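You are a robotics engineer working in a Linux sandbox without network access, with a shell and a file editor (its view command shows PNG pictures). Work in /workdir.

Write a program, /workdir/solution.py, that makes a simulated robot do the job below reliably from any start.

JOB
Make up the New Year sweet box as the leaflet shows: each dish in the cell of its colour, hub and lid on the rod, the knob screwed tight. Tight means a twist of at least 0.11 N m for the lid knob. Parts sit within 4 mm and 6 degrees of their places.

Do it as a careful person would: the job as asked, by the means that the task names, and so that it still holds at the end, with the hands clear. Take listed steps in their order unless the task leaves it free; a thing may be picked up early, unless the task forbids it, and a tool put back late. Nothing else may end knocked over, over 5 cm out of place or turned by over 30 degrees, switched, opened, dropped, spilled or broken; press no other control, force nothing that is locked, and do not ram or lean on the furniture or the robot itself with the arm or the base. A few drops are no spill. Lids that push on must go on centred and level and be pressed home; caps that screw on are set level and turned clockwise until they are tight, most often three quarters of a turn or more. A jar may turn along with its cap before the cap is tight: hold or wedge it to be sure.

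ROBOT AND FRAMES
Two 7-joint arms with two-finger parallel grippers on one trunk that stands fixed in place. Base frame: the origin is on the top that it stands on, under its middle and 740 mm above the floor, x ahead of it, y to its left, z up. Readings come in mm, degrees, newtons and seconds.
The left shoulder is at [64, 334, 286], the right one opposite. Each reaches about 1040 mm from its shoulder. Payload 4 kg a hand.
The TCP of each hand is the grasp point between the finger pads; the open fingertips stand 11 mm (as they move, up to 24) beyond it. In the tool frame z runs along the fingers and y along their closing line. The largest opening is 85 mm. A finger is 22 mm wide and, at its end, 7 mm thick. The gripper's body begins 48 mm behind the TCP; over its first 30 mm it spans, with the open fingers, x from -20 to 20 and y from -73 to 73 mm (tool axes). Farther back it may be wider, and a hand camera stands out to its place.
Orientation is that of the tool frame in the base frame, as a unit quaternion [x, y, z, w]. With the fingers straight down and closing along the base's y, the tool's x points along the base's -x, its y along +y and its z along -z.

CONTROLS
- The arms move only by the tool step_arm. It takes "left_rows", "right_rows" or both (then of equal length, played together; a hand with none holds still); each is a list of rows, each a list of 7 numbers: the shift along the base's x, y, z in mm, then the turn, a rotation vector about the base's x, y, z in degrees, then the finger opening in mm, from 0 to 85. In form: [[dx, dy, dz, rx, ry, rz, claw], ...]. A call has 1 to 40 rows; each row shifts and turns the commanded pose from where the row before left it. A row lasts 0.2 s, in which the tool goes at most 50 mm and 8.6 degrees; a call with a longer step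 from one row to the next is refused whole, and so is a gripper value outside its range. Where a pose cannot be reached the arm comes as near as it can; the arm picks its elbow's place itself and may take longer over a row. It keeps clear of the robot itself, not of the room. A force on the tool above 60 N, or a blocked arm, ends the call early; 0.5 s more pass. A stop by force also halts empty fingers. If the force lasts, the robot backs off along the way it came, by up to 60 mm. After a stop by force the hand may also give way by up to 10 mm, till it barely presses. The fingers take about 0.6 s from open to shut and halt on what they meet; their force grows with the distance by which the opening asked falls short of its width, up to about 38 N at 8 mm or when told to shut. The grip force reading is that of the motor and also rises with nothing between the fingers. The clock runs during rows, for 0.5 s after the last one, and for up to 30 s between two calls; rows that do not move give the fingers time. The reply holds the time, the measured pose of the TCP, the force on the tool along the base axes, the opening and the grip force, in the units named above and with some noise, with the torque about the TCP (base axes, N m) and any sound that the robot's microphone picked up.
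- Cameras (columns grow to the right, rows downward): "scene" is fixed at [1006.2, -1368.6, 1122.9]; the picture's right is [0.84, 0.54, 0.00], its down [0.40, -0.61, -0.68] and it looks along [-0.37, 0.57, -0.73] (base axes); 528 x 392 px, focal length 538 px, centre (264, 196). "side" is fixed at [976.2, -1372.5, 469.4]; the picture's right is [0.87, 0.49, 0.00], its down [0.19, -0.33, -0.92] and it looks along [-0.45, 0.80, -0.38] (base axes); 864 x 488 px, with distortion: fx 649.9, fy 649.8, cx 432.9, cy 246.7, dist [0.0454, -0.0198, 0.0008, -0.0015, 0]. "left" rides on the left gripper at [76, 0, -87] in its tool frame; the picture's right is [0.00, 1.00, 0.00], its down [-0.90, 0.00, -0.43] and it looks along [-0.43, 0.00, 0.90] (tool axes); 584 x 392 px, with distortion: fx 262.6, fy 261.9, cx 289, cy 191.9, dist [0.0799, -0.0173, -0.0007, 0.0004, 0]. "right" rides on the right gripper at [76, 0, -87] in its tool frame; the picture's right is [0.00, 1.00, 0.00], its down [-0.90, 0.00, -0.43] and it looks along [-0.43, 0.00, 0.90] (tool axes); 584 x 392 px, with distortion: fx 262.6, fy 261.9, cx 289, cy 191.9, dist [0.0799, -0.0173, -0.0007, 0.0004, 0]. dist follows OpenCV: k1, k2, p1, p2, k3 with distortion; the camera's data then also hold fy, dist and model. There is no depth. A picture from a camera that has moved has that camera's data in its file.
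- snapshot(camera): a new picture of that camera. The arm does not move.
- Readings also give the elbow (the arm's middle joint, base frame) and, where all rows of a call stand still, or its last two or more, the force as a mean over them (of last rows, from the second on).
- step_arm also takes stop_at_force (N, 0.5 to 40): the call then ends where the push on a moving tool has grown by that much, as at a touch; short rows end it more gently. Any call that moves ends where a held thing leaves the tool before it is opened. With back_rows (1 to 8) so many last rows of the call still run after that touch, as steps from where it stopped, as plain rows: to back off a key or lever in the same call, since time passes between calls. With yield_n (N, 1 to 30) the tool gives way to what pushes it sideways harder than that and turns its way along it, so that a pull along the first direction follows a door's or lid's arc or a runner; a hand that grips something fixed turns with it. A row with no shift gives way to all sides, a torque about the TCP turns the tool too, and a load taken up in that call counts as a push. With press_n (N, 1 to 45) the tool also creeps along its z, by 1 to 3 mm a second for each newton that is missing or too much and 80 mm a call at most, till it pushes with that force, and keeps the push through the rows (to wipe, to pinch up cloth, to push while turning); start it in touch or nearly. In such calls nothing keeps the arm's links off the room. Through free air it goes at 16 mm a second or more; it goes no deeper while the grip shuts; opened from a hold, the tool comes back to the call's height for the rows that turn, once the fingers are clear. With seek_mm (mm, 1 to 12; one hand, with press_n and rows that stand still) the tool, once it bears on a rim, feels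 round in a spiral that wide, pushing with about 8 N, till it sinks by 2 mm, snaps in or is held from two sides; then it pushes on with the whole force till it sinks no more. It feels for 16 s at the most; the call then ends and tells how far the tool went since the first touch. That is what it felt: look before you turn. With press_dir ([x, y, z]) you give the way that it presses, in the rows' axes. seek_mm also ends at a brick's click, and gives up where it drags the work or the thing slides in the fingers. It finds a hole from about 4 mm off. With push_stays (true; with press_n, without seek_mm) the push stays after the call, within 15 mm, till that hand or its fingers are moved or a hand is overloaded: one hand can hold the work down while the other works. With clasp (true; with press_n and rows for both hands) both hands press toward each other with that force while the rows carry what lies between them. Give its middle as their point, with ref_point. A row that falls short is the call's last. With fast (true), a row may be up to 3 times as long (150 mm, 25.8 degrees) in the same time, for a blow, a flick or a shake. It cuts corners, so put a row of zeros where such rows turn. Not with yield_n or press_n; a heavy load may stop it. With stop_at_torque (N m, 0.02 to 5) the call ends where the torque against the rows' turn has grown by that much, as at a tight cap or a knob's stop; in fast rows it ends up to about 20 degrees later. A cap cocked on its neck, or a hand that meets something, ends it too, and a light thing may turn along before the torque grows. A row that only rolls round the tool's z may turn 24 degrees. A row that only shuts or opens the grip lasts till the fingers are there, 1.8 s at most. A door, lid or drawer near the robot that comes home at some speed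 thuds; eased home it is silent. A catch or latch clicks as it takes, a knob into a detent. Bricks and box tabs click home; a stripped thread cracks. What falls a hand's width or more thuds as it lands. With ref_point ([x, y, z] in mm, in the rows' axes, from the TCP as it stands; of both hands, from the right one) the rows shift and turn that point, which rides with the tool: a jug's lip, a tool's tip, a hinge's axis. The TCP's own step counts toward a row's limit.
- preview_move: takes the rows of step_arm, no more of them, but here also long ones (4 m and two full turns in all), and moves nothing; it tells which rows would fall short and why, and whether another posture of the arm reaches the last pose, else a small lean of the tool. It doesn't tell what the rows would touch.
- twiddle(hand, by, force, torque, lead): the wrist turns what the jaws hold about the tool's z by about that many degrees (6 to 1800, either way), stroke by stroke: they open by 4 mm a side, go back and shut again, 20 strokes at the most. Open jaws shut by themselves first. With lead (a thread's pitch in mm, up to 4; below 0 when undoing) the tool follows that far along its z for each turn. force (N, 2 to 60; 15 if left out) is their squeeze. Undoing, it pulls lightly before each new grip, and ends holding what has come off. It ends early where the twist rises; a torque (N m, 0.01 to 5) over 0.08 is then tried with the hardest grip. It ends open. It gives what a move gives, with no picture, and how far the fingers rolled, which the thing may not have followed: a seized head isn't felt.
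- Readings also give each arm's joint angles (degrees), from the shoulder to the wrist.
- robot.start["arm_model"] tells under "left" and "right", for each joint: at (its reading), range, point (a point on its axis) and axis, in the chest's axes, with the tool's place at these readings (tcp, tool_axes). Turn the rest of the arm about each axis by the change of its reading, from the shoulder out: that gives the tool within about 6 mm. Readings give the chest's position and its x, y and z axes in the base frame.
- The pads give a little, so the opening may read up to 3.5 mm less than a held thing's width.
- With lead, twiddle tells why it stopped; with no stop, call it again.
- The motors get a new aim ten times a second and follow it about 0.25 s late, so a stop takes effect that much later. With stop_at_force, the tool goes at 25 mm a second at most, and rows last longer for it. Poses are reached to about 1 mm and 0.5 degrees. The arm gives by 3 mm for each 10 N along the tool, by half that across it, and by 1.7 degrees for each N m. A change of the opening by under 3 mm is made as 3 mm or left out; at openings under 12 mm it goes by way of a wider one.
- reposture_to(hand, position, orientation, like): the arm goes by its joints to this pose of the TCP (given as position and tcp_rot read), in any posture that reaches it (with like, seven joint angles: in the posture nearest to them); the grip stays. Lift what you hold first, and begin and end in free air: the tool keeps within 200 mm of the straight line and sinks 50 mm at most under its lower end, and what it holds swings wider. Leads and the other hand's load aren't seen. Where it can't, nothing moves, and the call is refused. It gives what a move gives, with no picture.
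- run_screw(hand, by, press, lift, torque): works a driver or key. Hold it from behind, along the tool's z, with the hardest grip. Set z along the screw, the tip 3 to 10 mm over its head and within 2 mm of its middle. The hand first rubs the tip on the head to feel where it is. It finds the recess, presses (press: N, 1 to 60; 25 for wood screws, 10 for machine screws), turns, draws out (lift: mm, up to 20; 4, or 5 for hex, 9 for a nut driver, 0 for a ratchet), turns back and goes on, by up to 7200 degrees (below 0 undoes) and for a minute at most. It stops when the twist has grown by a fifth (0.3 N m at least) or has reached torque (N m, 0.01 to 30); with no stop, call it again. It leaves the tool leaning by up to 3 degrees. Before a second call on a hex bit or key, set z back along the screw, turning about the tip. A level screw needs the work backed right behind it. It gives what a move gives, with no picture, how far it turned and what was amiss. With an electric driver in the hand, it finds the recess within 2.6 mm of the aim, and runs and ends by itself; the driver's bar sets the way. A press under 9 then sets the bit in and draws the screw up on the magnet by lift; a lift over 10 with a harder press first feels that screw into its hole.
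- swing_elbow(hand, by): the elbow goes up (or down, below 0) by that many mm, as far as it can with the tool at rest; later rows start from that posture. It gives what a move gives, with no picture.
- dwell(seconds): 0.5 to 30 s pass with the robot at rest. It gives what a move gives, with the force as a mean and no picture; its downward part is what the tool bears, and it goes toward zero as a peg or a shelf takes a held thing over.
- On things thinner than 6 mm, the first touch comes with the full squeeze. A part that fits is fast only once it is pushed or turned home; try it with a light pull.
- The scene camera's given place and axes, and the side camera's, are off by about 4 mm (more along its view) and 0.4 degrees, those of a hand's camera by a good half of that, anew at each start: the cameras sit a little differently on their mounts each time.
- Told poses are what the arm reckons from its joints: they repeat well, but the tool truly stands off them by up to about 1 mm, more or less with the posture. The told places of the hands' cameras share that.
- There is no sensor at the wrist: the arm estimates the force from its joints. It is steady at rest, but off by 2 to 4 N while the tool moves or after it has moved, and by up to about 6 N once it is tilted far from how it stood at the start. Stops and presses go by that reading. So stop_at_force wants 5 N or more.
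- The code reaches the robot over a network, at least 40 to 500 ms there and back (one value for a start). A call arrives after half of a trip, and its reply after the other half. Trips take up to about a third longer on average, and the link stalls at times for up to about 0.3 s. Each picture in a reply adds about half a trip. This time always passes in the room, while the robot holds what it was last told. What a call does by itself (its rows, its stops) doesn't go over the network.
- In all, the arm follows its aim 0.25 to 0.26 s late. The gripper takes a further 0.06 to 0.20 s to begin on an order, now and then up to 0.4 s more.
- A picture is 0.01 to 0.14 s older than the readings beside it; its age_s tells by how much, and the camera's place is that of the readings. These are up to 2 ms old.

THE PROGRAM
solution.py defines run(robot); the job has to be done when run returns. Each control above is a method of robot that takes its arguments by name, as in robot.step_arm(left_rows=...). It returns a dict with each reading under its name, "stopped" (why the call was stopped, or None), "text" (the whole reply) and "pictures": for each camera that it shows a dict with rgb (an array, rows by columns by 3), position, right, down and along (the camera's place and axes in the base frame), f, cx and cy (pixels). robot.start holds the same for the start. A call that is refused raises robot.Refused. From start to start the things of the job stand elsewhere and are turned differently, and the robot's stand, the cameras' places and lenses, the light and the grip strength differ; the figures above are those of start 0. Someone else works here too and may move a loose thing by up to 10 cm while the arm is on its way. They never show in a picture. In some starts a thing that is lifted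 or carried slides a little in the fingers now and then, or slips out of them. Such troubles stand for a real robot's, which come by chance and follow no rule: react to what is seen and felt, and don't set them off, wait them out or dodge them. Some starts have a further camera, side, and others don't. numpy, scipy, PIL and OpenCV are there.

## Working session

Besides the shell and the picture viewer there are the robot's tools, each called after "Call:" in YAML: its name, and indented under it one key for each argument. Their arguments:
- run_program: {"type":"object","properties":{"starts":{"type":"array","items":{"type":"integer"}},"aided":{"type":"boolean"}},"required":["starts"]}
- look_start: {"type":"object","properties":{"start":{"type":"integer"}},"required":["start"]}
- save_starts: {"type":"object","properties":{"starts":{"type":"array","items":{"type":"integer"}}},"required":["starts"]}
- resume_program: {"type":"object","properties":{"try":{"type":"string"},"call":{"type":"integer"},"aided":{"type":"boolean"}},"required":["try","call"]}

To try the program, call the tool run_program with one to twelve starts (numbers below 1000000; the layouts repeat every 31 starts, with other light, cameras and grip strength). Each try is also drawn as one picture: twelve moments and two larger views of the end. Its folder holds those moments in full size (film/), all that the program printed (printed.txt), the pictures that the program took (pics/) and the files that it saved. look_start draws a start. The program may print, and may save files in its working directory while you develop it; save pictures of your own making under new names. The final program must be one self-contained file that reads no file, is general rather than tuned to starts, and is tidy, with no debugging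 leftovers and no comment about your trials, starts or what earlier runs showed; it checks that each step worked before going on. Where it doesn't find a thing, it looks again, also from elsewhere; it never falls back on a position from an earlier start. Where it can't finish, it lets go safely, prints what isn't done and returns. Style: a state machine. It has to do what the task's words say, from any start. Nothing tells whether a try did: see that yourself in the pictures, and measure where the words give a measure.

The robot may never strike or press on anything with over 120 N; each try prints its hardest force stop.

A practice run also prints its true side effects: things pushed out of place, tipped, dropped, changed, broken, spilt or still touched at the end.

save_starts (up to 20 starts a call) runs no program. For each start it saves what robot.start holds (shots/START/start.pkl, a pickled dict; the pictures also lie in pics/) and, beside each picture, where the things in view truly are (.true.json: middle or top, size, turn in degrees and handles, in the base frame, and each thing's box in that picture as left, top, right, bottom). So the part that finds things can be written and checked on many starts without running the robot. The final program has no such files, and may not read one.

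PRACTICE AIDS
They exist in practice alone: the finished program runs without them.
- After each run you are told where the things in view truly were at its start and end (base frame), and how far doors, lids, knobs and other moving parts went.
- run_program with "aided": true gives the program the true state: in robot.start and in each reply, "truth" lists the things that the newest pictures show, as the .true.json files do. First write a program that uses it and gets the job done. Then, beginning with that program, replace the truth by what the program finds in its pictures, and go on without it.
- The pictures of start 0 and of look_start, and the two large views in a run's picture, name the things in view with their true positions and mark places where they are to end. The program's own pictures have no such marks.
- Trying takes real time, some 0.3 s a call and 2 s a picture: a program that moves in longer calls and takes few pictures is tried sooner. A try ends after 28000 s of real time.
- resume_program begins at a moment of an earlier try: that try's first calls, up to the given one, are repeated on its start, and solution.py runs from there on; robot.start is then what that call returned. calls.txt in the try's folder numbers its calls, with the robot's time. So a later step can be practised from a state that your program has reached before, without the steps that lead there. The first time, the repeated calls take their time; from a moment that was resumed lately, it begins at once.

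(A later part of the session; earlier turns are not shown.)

```bash
cd /workdir && ls -la && ls src runs && cat build.sh && cat src/1_geometry.py
```

```text
total 116
drwxr-xr-x  9 agent agent  4096 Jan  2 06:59 .
drwxr-xr-x 22 root  root   4096 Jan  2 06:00 ..
drwxr-xr-x  2 agent agent  4096 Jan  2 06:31 __pycache__
-rwxr-xr-x  1 agent agent    46 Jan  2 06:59 build.sh
-rw-r--r--  1 agent agent   176 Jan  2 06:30 cam6.npy
-rw-r--r--  1 agent agent 22744 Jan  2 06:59 core.py
-rw-r--r--  1 agent agent  3616 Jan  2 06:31 dev.py
-rw-r--r--  1 agent agent  1457 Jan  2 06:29 g1.py
-rw-r--r--  1 agent agent  3089 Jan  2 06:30 g2.py
-rw-r--r--  1 agent agent  1455 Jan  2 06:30 g3.py
-rw-r--r--  1 agent agent   592 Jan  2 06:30 g4.py
-rw-r--r--  1 agent agent  5335 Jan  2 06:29 geo.py
-rw-r--r--  1 agent agent   626 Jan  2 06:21 mont.py
drwxr-xr-x  2 agent agent  4096 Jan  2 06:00 pics
-rw-r--r--  1 agent agent   213 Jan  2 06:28 pk.py
drwxr-xr-x 11 agent agent  4096 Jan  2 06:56 runs
drwxr-xr-x 33 agent agent  4096 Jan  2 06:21 shots
-rw-r--r--  1 agent agent  1021 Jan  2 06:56 solution.py
drwxr-xr-x  2 agent agent  4096 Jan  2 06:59 src
drwxr-xr-x  3 agent agent  4096 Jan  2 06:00 start0
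-rw-r--r--  1 agent agent  1012 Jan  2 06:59 t1.py
-rw-r--r--  1 agent agent   799 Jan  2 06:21 tab.py
drwxr-xr-x  2 agent agent  4096 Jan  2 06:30 v
runs:
002_start1
004_start1
005_start1
006_start1
007_start1
008_start1
009_start1
010_start1
011_start19

src:
1_geometry.py
2_shapes.py
3_vision.py
#!/bin/sh
cd /workdir; cat src/*.py > core.py
"""Makes up the New Year sweet box: hub, eight dishes, lid and knob, in the leaflet's order.

Every part is found by matching a model of its edges to the pictures, taken by its stem, measured
again in the hand, set down by touch and checked from above. Lengths are mm, angles degrees, and a
pose is a 4 x 4 matrix in the base frame.
"""
from dataclasses import dataclass
from enum import Enum, auto

import cv2
import numpy as np
from scipy.ndimage import maximum_filter
from scipy.optimize import least_squares, linear_sum_assignment
from scipy.spatial.transform import Rotation

UP = np.array([0.0, 0.0, 1.0])


# ---------------------------------------------------------------------------------------- geometry

def pose_of(position=(0, 0, 0), turn=(0, 0, 0)):
    """A pose from a position and a rotation vector or matrix."""
    turn = np.array(turn, float)
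    pose = np.eye(4)
    pose[:3, :3] = turn if turn.ndim == 2 else cv2.Rodrigues(np.radians(turn))[0]
    pose[:3, 3] = position
    return pose


def upright(position, yaw=0.0):
    return pose_of(position, (0, 0, yaw))


def inverse(pose):
    return pose_of(-pose[:3, :3].T @ pose[:3, 3], pose[:3, :3].T)


def carry_points(pose, points):
    return np.asarray(points, float) @ pose[:3, :3].T + pose[:3, 3]


def shifted(pose, shift):
    return pose_of(shift) @ pose


def nudged(pose, step, pivot):
    """The pose turned about a pivot and shifted; step is (shift, rotation vector) in base axes."""
    return pose_of(pivot + step[:3], step[3:]) @ shifted(pose, -pivot)


def turn_between(first, second):
    return Rotation.from_matrix(second[:3, :3] @ first[:3, :3].T).as_rotvec(degrees=True)


def distance(first, second):
    return float(np.linalg.norm(first[:3, 3] - second[:3, 3]))


def angle_between(first, second):
    return float(np.degrees(np.arccos(np.clip(first @ second, -1, 1))))


def tilt_of(pose):
    return angle_between(pose[:3, 2], UP)


def bearing(vector):
    return float(np.degrees(np.arctan2(vector[1], vector[0])))


def heading(angle):
    return np.array([np.cos(np.radians(angle)), np.sin(np.radians(angle)), 0.0])


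def wrapped(angle):
    return (angle + 180) % 360 - 180


def with_axis(pose, axis):
    """The pose turned the shortest way so that its z runs along the axis."""
    hinge = np.cross(pose[:3, 2], axis)
    turn = hinge / max(np.linalg.norm(hinge), 1e-9) * angle_between(pose[:3, 2], axis)
    return nudged(pose, np.r_[0, 0, 0, turn], pose[:3, 3])
```

```bash
cd /workdir && cat src/2_shapes.py && cat src/3_vision.py
```

```text
# ------------------------------------------------------------------------------------------ shapes
# An edge is a row of six numbers: a point and the direction in which the edge runs there.

def arc_edges(radius, z, count, span=360.0, centre_x=0.0):
    angles = np.radians(span * ((np.arange(count) + 0.5) / count - 0.5))
    cos, sin, zero = np.cos(angles), np.sin(angles), np.zeros(count)
    return np.c_[centre_x + radius * cos, radius * sin, zero + z, -sin, cos, zero]


def line_edges(start, end, count):
    start, run = np.array(start, float), np.subtract(end, start)
    shares = (np.arange(count)[:, None] + 1) / (count + 1)
    return np.c_[start + shares * run, np.tile(run / np.linalg.norm(run), (count, 1))]


def turned_edges(edges, yaw):
    turn = upright((0, 0, 0), yaw)
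    return np.c_[carry_points(turn, edges[:, :3]), carry_points(turn, edges[:, 3:])]


def wedge(inner, outer, inset, z, apex_x=0.0, count=13):
    """Edges and corners (anticlockwise) of an eighth of a ring whose sides are set in."""
    half = np.radians(22.5)
    nose = (inner - inset / np.sin(half)) * np.tan(half)
    span = half - np.arcsin(inset / outer)
    back = np.linspace(-span, span, 7)
    corners = np.vstack([[inner, nose], [inner, -nose], outer * np.c_[np.cos(back), np.sin(back)]])
    corners[:, 0] += apex_x
    sides = [line_edges([*corners[i], z], [*corners[j], z], n)
             for i, j, n in ((0, 1, count // 3), (1, 2, count), (0, -1, count))]
    return np.vstack(sides + [arc_edges(outer, z, count, 1.9 * np.degrees(span), apex_x)]), corners


def prism(corners, bottom, top):
    """A convex upright solid as rows of (outward normal, offset)."""
    run = np.roll(corners, -1, axis=0) - corners
    normals = np.c_[run[:, 1], -run[:, 0]] / np.linalg.norm(run, axis=1)[:, None]
    walls = np.c_[normals, np.zeros(len(run)), (normals * corners).sum(1)]
    return np.vstack([walls, [0, 0, 1, top], [0, 0, -1, -bottom]])


@dataclass(frozen=True)
class Stem:
    """The round piece by which a part is held, and the height that the fingertips keep above."""
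    radius: float
    shoulder: float
    top: float


@dataclass(frozen=True, eq=False)
class Shape:
    """A thing's model; its origin is the foot of its stem's axis."""
    edges: np.ndarray
    plan: np.ndarray            # the edges by which it is told from straight above, all at one height
    radius: float
    height: float
    symmetry: float = 0.0       # the turn after which it looks the same; 0 for a round thing
    rings: tuple = ()           # solids of revolution: inner radius, outer radius, bottom, top
    prisms: tuple = ()
    dome: tuple = ()            # half an ellipsoid: radius, bottom, top
    paint: np.ndarray = None    # points that have its colour
    stem: Stem = None

    def outline(self, eye):
        """All edges that an eye in the shape's own frame could see, with those of round faces."""
        edges = [self.edges]
        away = np.hypot(eye[0], eye[1])
        for inner, radius, bottom, top in self.rings:
            if inner == 0 and away > 1.5 * radius:
                for side in (-1, 1):
                    x, y, _ = radius * heading(bearing(eye) + side * np.degrees(np.arccos(radius / away)))
                    edges.append(line_edges((x, y, bottom), (x, y, top), 4))
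        if self.dome:
            radius, bottom, top = self.dome
            axes = np.array([radius, radius, top - bottom])
            sight = (eye - bottom * UP) / axes
            across = heading(bearing(sight) + 90)
            over = np.cross(sight, across) / np.linalg.norm(sight)
            angles = np.linspace(0.1, np.pi - 0.1, 16)[:, None]
            points = sight / (sight @ sight) + across * np.cos(angles) + over * np.sin(angles)
            runs = (over * np.cos(angles) - across * np.sin(angles)) * axes
            edges.append(np.c_[points * axes + bottom * UP, runs / np.linalg.norm(runs, axis=1)[:, None]])
        return np.vstack(edges)

    def hides(self, points, eye, skin=0.3):
        """Which points the shape hides from the eye, all in its own frame."""
        hidden = np.zeros(len(points), bool)
        rays = eye - points + 1e-9
        for inner, outer, bottom, top in self.rings:
            cuts = (np.array([[bottom + skin], [top - skin]]) - points[:, 2]) / rays[:, 2]
            enter, leave = cuts.min(0).clip(0, 1), cuts.max(0).clip(0, 1)
            nearest = -(points[:, :2] * rays[:, :2]).sum(1) / (rays[:, :2] ** 2).sum(1)
            near, first, last = (np.hypot(*(points[:, :2] + share[:, None] * rays[:, :2]).T)
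                                 for share in (nearest.clip(enter, leave), enter, leave))
            hidden |= (leave > enter) & (near < outer - skin) & (np.maximum(first, last) > inner + skin)
        for faces in self.prisms:
            slopes = rays @ faces[:, :3].T
            cuts = (faces[:, 3] - skin - points @ faces[:, :3].T) / slopes
            enter = np.where(slopes < 0, cuts, 0).max(1).clip(0, 1)
            hidden |= enter < np.where(slopes > 0, cuts, 1).min(1).clip(0, 1)
        return hidden


CELL_RADIUS = 66.8      # from the rod to the stem of a dish in its cell
TRAY_FLOOR, TRAY_RIM, ROD_TOP = 6.0, 34.0, 84.0


def make_dish():
    rim, corners = wedge(31.8, 100, 1.9, 29, -CELL_RADIUS)
    middle = wedge(32.9, 98.9, 3.0, 29, -CELL_RADIUS)[0]
    edges = [rim, wedge(34, 97.8, 4.1, 29, -CELL_RADIUS)[0], wedge(31.8, 100, 1.9, 3, -CELL_RADIUS)[0],
             arc_edges(7.7, 46.4, 16)]
    edges += [line_edges((*corners[i], 3), (*corners[i], 29), 4) for i in (0, 1, 2, -1)]
    paint = [middle, wedge(31.8, 100, 1.9, 17, -CELL_RADIUS)[0], arc_edges(4, 46.6, 10), arc_edges(7.4, 38, 12)]
    return Shape(np.vstack(edges), middle, 46, 47, 360, rings=((0, 7.4, 30, 46.4),),
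                 prisms=(prism(corners, 3, 29),), paint=np.vstack(paint)[:, :3], stem=Stem(7.7, 29.5, 46.5))


def make_hub():
    top = arc_edges(28.6, 28, 40)
    edges = [top, arc_edges(28.6, 0, 40), arc_edges(10.8, 28, 16), arc_edges(10.8, 49.2, 20), arc_edges(3.6, 49.2, 10)]
    return Shape(np.vstack(edges), top, 29, 49, rings=((0, 28.6, 0, 28), (0, 10.8, 28, 49.2)),
                 paint=np.vstack([arc_edges(20, 28, 24), arc_edges(28.6, 14, 24)])[:, :3], stem=Stem(11, 28, 49))


def make_lid():
    edges = [arc_edges(radius, z, 48) for radius in (101.8, 106.8) for z in (0, 4.9)]
    edges += [arc_edges(15.7, 22.2, 24), arc_edges(15.7, 39.7, 24), arc_edges(3.5, 39.7, 12)]
    return Shape(np.vstack(edges), arc_edges(104.3, 3, 90), 107, 40,
                 rings=((101.8, 106.8, 0, 4.9), (0, 15.7, 22.2, 39.7)),
                 paint=np.vstack([arc_edges(104.3, 4.9, 30), arc_edges(10, 39.7, 15)])[:, :3], stem=Stem(15.5, 22, 40))


def make_knob():
    edges = [arc_edges(14.6, 6, 28), arc_edges(14.6, 16, 28)]
    return Shape(np.vstack(edges), arc_edges(15, 12, 24), 15, 22, rings=((0, 14.6, 6, 16),), dome=(14.6, 16, 22.3),
                 paint=np.vstack([arc_edges(9, 20.8, 12), arc_edges(14.6, 11, 16)])[:, :3], stem=Stem(14.8, 2, 16))


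def make_tray():
    patch = wedge(35, 99, 4.5, 6.3, count=7)[0]
    bead = [turned_edges(line_edges((38, side, 15.7), (100, side, 15.7), 6), 22.5) for side in (-1, 1)]
    wall = carry_points(upright((0, 0, 0), 22.5), [(36, -1, 0), (102, -1, 0), (102, 1, 0), (36, 1, 0)])
    yaws = range(0, 360, 45)
    edges = [turned_edges(np.vstack([patch] + bead), yaw) for yaw in yaws]
    edges += [arc_edges(107, 33.8, 72), arc_edges(101.9, 33.8, 72)]
    walls = tuple(prism(carry_points(upright((0, 0, 0), yaw), wall)[:, :2], 0, 15.7) for yaw in yaws)
    return Shape(np.vstack(edges), np.vstack([turned_edges(patch, yaw) for yaw in yaws]), 107, TRAY_RIM, 45,
                 rings=((101.9, 107, 0, 33.8),), prisms=walls)


MAT_HALF, MAT_TOP = np.array([400.0, 165.0]), 8.0


def make_mat():
    corners = [(x * MAT_HALF[0], y * MAT_HALF[1], 0) for x, y in ((-1, -1), (1, -1), (1, 1), (-1, 1))]
    edges = np.vstack([line_edges(corners[i - 1], corners[i], 90 if i % 2 else 50) for i in range(4)])
    return Shape(edges, edges, float(np.hypot(*MAT_HALF)), 0, 180)


DISH, HUB, LID, KNOB, TRAY, MAT = make_dish(), make_hub(), make_lid(), make_knob(), make_tray(), make_mat()


# ------------------------------------------------------------------------------------------ vision

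def fingertip(gap):
    """How far the fingertips stand beyond the TCP at this opening."""
    return min(24.0, np.sqrt(57.1 ** 2 - (gap / 2 - 4.9) ** 2) - 32)


class Picture:
    """One picture with its camera; for a hand's camera also the tool's pose and opening."""

    def __init__(self, shot, tool=None, gap=85.0, mount=np.eye(4)):
        self.rgb = np.asarray(shot["rgb"], np.float32)
        self.smooth = cv2.GaussianBlur(self.rgb, (0, 0), 0.6)
        axes = Rotation.from_matrix(np.c_[shot["right"], shot["down"], shot["along"]])
        self.told = pose_of(shot["position"], axes.as_matrix())
        self.focal = np.array([shot["f"], shot.get("fy", shot["f"])])
        self.centre = np.array([shot["cx"], shot["cy"]]) - 0.5
        self.lens = np.array(shot.get("dist", np.zeros(5)), float)
        self.tool, self.gap = tool, gap
        self.set_mount(mount)

    def set_mount(self, mount):
        """Takes the camera's true pose to be the told one times mount, and masks the fingers."""
        self.pose = self.told @ mount
        self.eye, self.from_base = self.pose[:3, 3], inverse(self.pose)
        self.free = np.zeros(self.rgb.shape[:2], np.uint8)
        self.free[3:-3, 3:-3] = 1
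        if self.tool is None:
            return
        tip, pad = fingertip(self.gap), self.gap / 2
        finger = [(12, pad - 1.5, tip + 2), (12, pad + 9.5, tip + 2), (15, pad - 1.5, tip - 42), (15, pad + 22, tip - 42)]
        link = [(15, pad - 1.5, tip - 38), (19, pad + 35, tip - 42), (19, pad - 1.5, -62), (19, 75, -62)]
        palm = [(30, 0, -58), (30, 50, -58), (30, 0, -75), (30, 50, -75)]
        for section in (finger, link, palm):
            for side in (-1, 1):
                corners = [(front * x, side * y, z) for x, y, z in section for front in (-1, 1)]
                pixels = self.pixels(carry_points(self.tool, corners)).round().astype(np.int32)
                cv2.fillConvexPoly(self.free, cv2.convexHull(pixels), 0)

    def lens_pixels(self, local):
        x, y = (local[:, :2] / np.maximum(local[:, 2:], 1)).clip(-20, 20).T
        k1, k2, p1, p2, k3 = self.lens
        square = np.minimum(x * x + y * y, 2.5)
        bulge = 1 + square * (k1 + square * (k2 + square * k3))
        bent = np.c_[x * bulge + 2 * p1 * x * y + p2 * (square + 2 * x * x),
                     y * bulge + 2 * p2 * x * y + p1 * (square + 2 * y * y)]
        return self.centre + self.focal * bent

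    def pixels(self, points):
        return self.lens_pixels(carry_points(self.from_base, points))

    def shows(self, pixels):
        columns, rows = pixels.round().astype(int).T
        height, width = self.free.shape
        return self.free[rows.clip(0, height - 1), columns.clip(0, width - 1)] > 0

    def sample(self, pixels):
        return cv2.remap(self.smooth, pixels.astype(np.float32), None, cv2.INTER_LINEAR, borderMode=cv2.BORDER_REPLICATE)

    def unhidden(self, points, bodies):
        """Which points are in view, given the (shape, pose) pairs that may stand before them."""
        seen = self.shows(self.pixels(points))
        for shape, pose in bodies:
            local = inverse(pose)
            seen &= ~shape.hides(carry_points(local, points), carry_points(local, self.eye))
        return seen

    def edges_of(self, shape, pose, others=()):
        """The shape's edges that are in view, in the shape's frame."""
        edges = shape.outline(carry_points(inverse(pose), self.eye))
        return edges[self.unhidden(carry_points(pose, edges[:, :3]), [(shape, pose), *others])]

    def colours(self, points, bodies):
        seen = points[self.unhidden(points, bodies)]
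        return self.sample(self.pixels(seen)[None])[0] if len(seen) else np.zeros((0, 3))

    def edge_offsets(self, pixels, normals, spread):
        """For each pixel the way along its normal to the likeliest edge, and that edge's weight."""
        steps = np.arange(-np.ceil(2.5 * spread) - 1.5, np.ceil(2.5 * spread) + 1.6, 0.5)
        lines = pixels[:, None] + steps[None, :, None] * normals[:, None]
        sideways = 1.2 * normals[:, None, ::-1] * (1, -1)
        profile = (self.sample(lines - sideways) + self.sample(lines) + self.sample(lines + sideways)) / 3
        slope = np.linalg.norm(profile[:, 2:] - profile[:, :-2], axis=2)
        before, here, after = slope[:, :-2], slope[:, 1:-1], slope[:, 2:]
        contrast = here / (profile[:, 2:-2].max(2) + 40)
        strength = contrast ** 2 / (contrast ** 2 + 0.03 ** 2) * ((here > before) & (here >= after))
        best = (strength * contrast ** 0.25 * np.exp(-0.5 * (steps[2:-2] / spread) ** 2)).argmax(1)
        at = np.arange(len(pixels)), best
        fine = 0.25 * (before[at] - after[at]) / np.minimum(before[at] - 2 * here[at] + after[at], -1e-3)
        return steps[2:-2][best] + fine.clip(-0.5, 0.5), strength[at]


@dataclass
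class Match:
    """A fitted pose, the share of its edges in view that the pictures bear out, and their number."""
    pose: np.ndarray
    quality: float
    count: int
    merit: float


def edge_equations(picture, edges, pose, pivot, spread):
    """Offsets and weights of the edges in a picture, and how a step of the pose changes the offsets."""
    points = carry_points(pose, edges[:, :3])
    local = carry_points(picture.from_base, points)
    pixels = picture.lens_pixels(local)
    runs = picture.pixels(points + 0.1 * edges[:, 3:] @ pose[:3, :3].T) - pixels
    normals = runs[:, ::-1] * (-1, 1) / np.maximum(np.linalg.norm(runs, axis=1), 1e-9)[:, None]
    offsets, weights = picture.edge_offsets(pixels, normals, spread)
    slopes = np.c_[normals, -(normals * local[:, :2]).sum(1) / local[:, 2]] * picture.focal[0] / local[:, 2:]
    slopes = slopes @ picture.pose[:3, :3].T
    return offsets, weights, np.c_[slopes, np.radians(np.cross(points - pivot, slopes))]


def refine(pictures, shape, start, expected, leeway, others=(), spreads=(4, 3, 2, 1.5, 1, 0.8, 0.8)):
    """Draws a pose onto the pictures' edges. leeway (mm and degrees, base axes) ties it to expected."""
    pose, middle = start, shape.height / 2 * UP
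    tie = np.asarray(leeway, float) ** -2
    for index, spread in enumerate((*spreads, 0.8)):
        if index % 3 == 0 or index == len(spreads):
            views = [(picture, picture.edges_of(shape, pose, others)) for picture in pictures]
            views = [view for view in views if len(view[1])]
            if not views:
                return Match(start, 0.0, 0, 0.0)
        pivot = carry_points(pose, middle)
        parts = [edge_equations(picture, edges, pose, pivot, spread) for picture, edges in views]
        offsets, weights, slopes = (np.concatenate(column) for column in zip(*parts))
        strayed = np.r_[pivot - carry_points(expected, middle), turn_between(expected, pose)]
        if index < len(spreads):
            trust = weights / (1 + (offsets / (0.6 * spread)) ** 2) / spread ** 2
            step = np.linalg.solve(slopes.T @ (slopes * trust[:, None]) + np.diag(tie),
                                   slopes.T @ (trust * offsets) - tie * strayed)
            pose = nudged(pose, step, pivot)
    support = float((weights * np.exp(-0.5 * (offsets / 0.6) ** 2)).sum())
    merit = (support - 0.25 * float(tie @ strayed ** 2)) / (len(offsets) + 12)
    return Match(pose, support / len(offsets), len(offsets), merit)


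def fit(pictures, shape, guesses, leeway, others=(), tries=6):
    """The best match from the guessed poses and from starts scattered round them."""
    scatter = np.random.default_rng(0)
    middle = shape.height / 2 * UP
    best, tied_to = None, None
    for guess in guesses:
        match = refine(pictures, shape, guess, guess, leeway, others)
        if best is None or match.merit > best.merit:
            best, tied_to = match, guess
    for index in range(tries):
        origin, share = (best.pose, 0.35) if index % 2 else (tied_to, 0.7)
        start = nudged(origin, share * scatter.normal(size=6) * leeway, carry_points(origin, middle))
        spreads = (2, 1.5, 1.5, 1, 0.8, 0.8) if index % 2 else (4, 3, 2, 1.5, 1, 0.8, 0.8)
        match = refine(pictures, shape, start, tied_to, leeway, others, spreads)
        if match.merit > best.merit:
            best = match
    return best


class PlanView:
    """A picture laid flat onto a level square of the room."""

    def __init__(self, picture, centre, half, z, grain):
        ticks = np.arange(-half, half + grain, grain)
        x, y = np.meshgrid(centre[0] + ticks, centre[1] + ticks)
        self.points, self.grain = np.dstack([x, y, np.full_like(x, z)]), grain
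        pixels = picture.pixels(self.points.reshape(-1, 3))
        self.valid = cv2.erode(picture.shows(pixels).reshape(x.shape).astype(np.uint8), None).astype(np.float32)
        self.rgb = picture.sample(pixels.reshape(*x.shape, 2))

    def edge_field(self):
        """Each place's edge as the cosine and sine of twice its direction, scaled by its clearness."""
        rgb = cv2.GaussianBlur(self.rgb, (0, 0), 0.6)
        along_x, along_y = (cv2.Sobel(rgb, cv2.CV_32F, *order) / 8 for order in ((1, 0), (0, 1)))
        field = np.dstack([(along_x ** 2 - along_y ** 2).sum(2), 2 * (along_x * along_y).sum(2)])
        field = cv2.GaussianBlur(field / (rgb.max(2)[..., None] + 40) ** 2, (0, 0), 0.8)
        return field * (self.valid / (np.linalg.norm(field, axis=2) + 0.025 ** 2))[..., None]

    def peaks(self, scores, apart, least, most):
        tops = (scores == maximum_filter(scores, 2 * int(apart / self.grain) + 1)) & (scores > least)
        return sorted(zip(*np.nonzero(tops)), key=lambda at: -scores[at])[:most]

    def likenesses(self, shape, least, most):
        """Upright poses, best first, at which the shape's plan meets edges, each with its score."""
        field = self.edge_field()
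        reach = int(shape.radius / self.grain) + 4
        scores, yaws = np.full(self.valid.shape, -1.0), np.zeros(self.valid.shape)
        for yaw in np.arange(0, shape.symmetry or 1, min(7.5, np.degrees(3 * self.grain / shape.radius))):
            edges = turned_edges(shape.plan, yaw)
            columns, rows = (edges[:, :2] / self.grain + reach).round().astype(int).T
            stencil = np.zeros((2 * reach + 1, 2 * reach + 1, 2), np.float32)
            np.add.at(stencil, (rows, columns), np.c_[edges[:, 4] ** 2 - edges[:, 3] ** 2, -2 * edges[:, 3] * edges[:, 4]])
            score = sum(cv2.filter2D(field[..., i], -1, stencil[..., i], borderType=cv2.BORDER_CONSTANT) for i in (0, 1))
            yaws[score / len(edges) > scores] = yaw
            scores = np.maximum(scores, score / len(edges))
        return [(upright(self.points[at] - shape.plan[0, 2] * UP, yaws[at]), float(scores[at]))
                for at in self.peaks(scores, min(shape.radius, 50) / 2, least, most)]

    def colour_wheels(self, most):
        """Places, best first, round which a disc of the tray's size holds many strong hues."""
        hue, saturation, value = cv2.split(cv2.cvtColor(self.rgb, cv2.COLOR_RGB2HSV))
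        strong = (saturation > 0.3) * (value > 25) * self.valid
        size = 2 * int(95 / self.grain) + 1
        disc = cv2.getStructuringElement(cv2.MORPH_ELLIPSE, (size, size)).astype(np.float32)
        scores = 0
        for middle in range(0, 360, 20):
            share = cv2.filter2D(strong * (1 - abs(wrapped(hue - middle)) / 20).clip(0), -1, disc / disc.sum())
            scores = scores + np.sqrt(share.clip(0, 0.08))
        return [self.points[at] for at in self.peaks(cv2.GaussianBlur(scores, (0, 0), 10 / self.grain), 80, 1.0, most)]


def tint_of(colours, white):
    """Hue and saturation as one vector, from the more saturated half of the colours, as glare pales."""
    hue, saturation, _ = cv2.cvtColor((colours / white).astype(np.float32)[None], cv2.COLOR_RGB2HSV)[0].T
    vectors = saturation[:, None] * np.c_[np.cos(np.radians(hue)), np.sin(np.radians(hue))]
    return np.median(vectors[saturation >= np.median(saturation)], axis=0)
```

```bash
cd /workdir && cat dev.py pk.py mont.py t1.py solution.py
```

```text
import numpy as np, pickle, time
from scipy.spatial.transform import Rotation as Rot
BASE={'right':np.array([60,-330.]),'left':np.array([60,330.])}
def rz(a): return Rot.from_euler('z',a,degrees=True)
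def ry(a): return Rot.from_euler('y',a,degrees=True)
def down(yaw):
    "tool down; yaw 0 = start pose (camera toward -x)"
    return rz(yaw)*Rot.from_quat([0,1,0,0])
def wrap(a): return (a+180)%360-180
class Dev:
    def __init__(s,robot):
        s.r=robot; s.last=robot.start; s.n=0; s.grip={h:(85 if robot.start[h+'_finger_gap']>80 else 0) for h in BASE}; s.truth={}; s.note(robot.start)
        s.cmd={h:s.pose(h) for h in BASE}
    def note(s,r):
        for t in r.get('truth',[]) or []: s.truth[t['name']]=t
    def pose(s,h): return np.array(s.last[h+'_position'],float),Rot.from_quat(s.last[h+'_tcp_rot'])
    def az(s,h,p): return np.degrees(np.arctan2(p[1]-BASE[h][1],p[0]-BASE[h][0]))
    def roll(s,h,p,R):
        x=R.apply([1,0,0]); return wrap(np.degrees(np.arctan2(x[1],x[0]))-s.az(h,p))
    def tool(s,h,p,roll,lean=0):
        "roll 0: camera on the outer side; lean>0 raises the camera"
        return down(s.az(h,p)+180+roll)*ry(lean)
    def rows(s,h,rows,tag='rows',show=True,**kw):
        s.last=s.r.step_arm(**{h+'_rows':[list(map(float,r)) for r in rows]},**kw); s.grip[h]=rows[-1][6]; s.cmd[h]=s.pose(h)
        if show: s.show(h,tag)
        return s.last
    def go(s,h,p,R=None,grip=None,step=45,show=True,settle=0,**kw):
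        p0,R0=s.cmd[h]; p=np.array(p,float)
        if R is None: R=R0
        if grip is not None: s.grip[h]=grip
        turn=s.roll(h,p,R)-s.roll(h,p0,R0)+wrap(s.az(h,p)-s.az(h,p0))
        w=(R*(rz(turn)*R0).inv()).as_rotvec(degrees=True)
        n=int(max(1,np.ceil(max(np.linalg.norm(p-p0)/step,(abs(turn)+np.linalg.norm(w))/8))))
        Rs=[rz(turn*i/n)*R0*Rot.from_rotvec((rz(turn)*R0).inv().apply(w)*i/n,degrees=True) for i in range(n+1)]
        rows=[list((p-p0)/n)+list((Rs[i+1]*Rs[i].inv()).as_rotvec(degrees=True))+[s.grip[h]] for i in range(n)]+[[0]*6+[s.grip[h]]]*settle
        rows=np.array(rows); rows[:,:3]=np.diff(np.vstack([[0,0,0],np.cumsum(rows[:,:3],0).round(1)]),axis=0).round(1); rows=rows.tolist()
        for i in range(0,len(rows),40):
            s.last=s.r.step_arm(**{h+'_rows':rows[i:i+40]},**kw)
        pm,Rm=s.pose(h); s.err=(pm-p,(Rm*R.inv()).as_rotvec(degrees=True))
        s.cmd[h]=(p,R) if not s.last['stopped'] and np.linalg.norm(pm-p)<6 else (pm,Rm)
        if show: s.show(h,'go err %s %s'%(s.err[0].round(1),s.err[1].round(1)))
        return s.last
    def show(s,h,tag):
        L=s.last
        print(tag,L['t'],L[h+'_position'],'F',L[h+'_contact_force'],'T',L[h+'_wrist_torque'],'gap',L[h+'_finger_gap'],L[h+'_finger_force'],'q',np.round(L[h+'_joint angles']).astype(int).tolist(),L['stopped'])
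        extra=[l for l in L['text'].split('\n') if not l.startswith(('t:','left_','right_','chest','right joints','left joints','truth'))]
        if extra: print('   >>',extra)
    def save(s,name,rep=None):
        pickle.dump(rep or s.last,open(name+'.pkl','wb'))
    def snap(s,cam,name):
        r=s.r.snapshot(camera=cam); s.note(r); r=dict(s.last,**{k:r[k] for k in r if k in('pictures','truth')}); s.save(name,r); return r
    def view(s,h,target,dist,roll,lean,name,aim=12):
        "target seen aim degrees above the picture's middle"
        R=s.tool(h,target,roll,lean); a=np.radians(25.5-aim)
        p=np.array(target,float)-R.apply(np.array([76,0,-87])+dist*np.array([-np.sin(a),0,np.cos(a)]))
        s.go(h,p,R,settle=2); return s.snap(h,name)
    def c(s,n): return np.array(s.truth[n]['centre'])
import pickle,numpy as np
def PK(run,n): return pickle.load(open(f'/workdir/runs/{run}/{n}.pkl','rb'))
def IM(run,n):
    p=list(PK(run,n)['pictures'].values())[0]; return np.ascontiguousarray(p['rgb'][...,::-1])
import sys,cv2,numpy as np
def mont(files,out,cols,scale=1,labels=None):
    ims=[cv2.imread(f) if isinstance(f,str) else f for f in files]
    ims=[cv2.resize(i,None,fx=scale,fy=scale,interpolation=cv2.INTER_AREA if scale<1 else cv2.INTER_CUBIC) for i in ims]
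    h=max(i.shape[0] for i in ims); w=max(i.shape[1] for i in ims)
    rows=(len(ims)+cols-1)//cols
    M=np.zeros((rows*h,cols*w,3),np.uint8)
    for k,i in enumerate(ims):
        i=i.copy()
        if labels: cv2.putText(i,str(labels[k]),(4,18),0,0.6,(0,255,255),2)
        M[k//cols*h:k//cols*h+i.shape[0],k%cols*w:k%cols*w+i.shape[1]]=i
    cv2.imwrite(out,M)
from core import *
import pickle,json,time,glob,sys
def truth(s):
    T={}
    for f in glob.glob(f'shots/{s}/pics/*.true.json'):
        for t in json.load(open(f))['things']: T[t['name']]=t
    return T
for s in sorted(int(x.split('/')[1]) for x in glob.glob('shots/*')):
    st=pickle.load(open(f'shots/{s}/start.pkl','rb')); T=truth(s%31)
    c=np.array(T.get('round sweet box',{'centre':[577,-605,0]})['centre'])[:2]
    out=[]
    for cam in('scene','side'):
        if cam not in st['pictures']: continue
        t=time.time(); P=Picture(st['pictures'][cam]); V=PlanView(P,(300,0),1000,18,4)
        ws=V.colour_wheels(3); o=[]
        for w in ws:
            l=PlanView(P,w,170,14,2.5).likenesses(TRAY,0,1)
            m=fit([P],TRAY,[l[0][0]],(8,8,.5,.1,.1,4),tries=2) if l else None
            o.append('%d/%d %.2f %.2f'%(np.linalg.norm(w[:2]-c),np.linalg.norm(m.pose[:2,3]-c),l[0][1],m.merit) if l else '-')
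        out.append(' | '.join(o))
    print(s,'   ||   '.join(out),round(time.time()-t,1))
import sys; sys.path.insert(0,'/workdir')
from dev import *
def run(robot):
    d=Dev(robot); h='right'
    d.go('left',[400,170,400]); d.go('left',[330,470,400],d.tool('left',[330,470],d.roll('left',*d.pose('left')))); d.go('left',[230,575,400],d.tool('left',[230,575],d.roll('left',*d.pose('left'))))
    d.go(h,[400,-250,300],d.tool(h,[400,-250],-140))
    d.go(h,[300,-100,300],d.tool(h,[300,-100],0)); d.snap(h,'a'); d.snap('side','s0'); d.snap('scene','sc')
    d.go(h,[230,-20,260],d.tool(h,[230,-20],-45,-10)); d.snap(h,'b')
    d.go(h,[300,-100,300],d.tool(h,[300,-100],0))
    def pv(p,R,tag):
        p0,R0=d.pose(h); t=time.time()
        r=robot.preview_move(right_rows=[list(np.array(p)+[0,0,100]-p0)+list((R*R0.inv()).as_rotvec(degrees=True))+[40],[0,0,-100,0,0,0,40]])
        print(tag,{k:v for k,v in r.items() if k!='text'} if tag[1]==0 else '',r['text'][:400])
    for p in ([98,-160,60],[170,-230,60],[60,-80,60],[200,-100,60]):
        for lean in (0,-15,-30,-40): pv(p,d.tool(h,p,0,lean),(p,lean))
```

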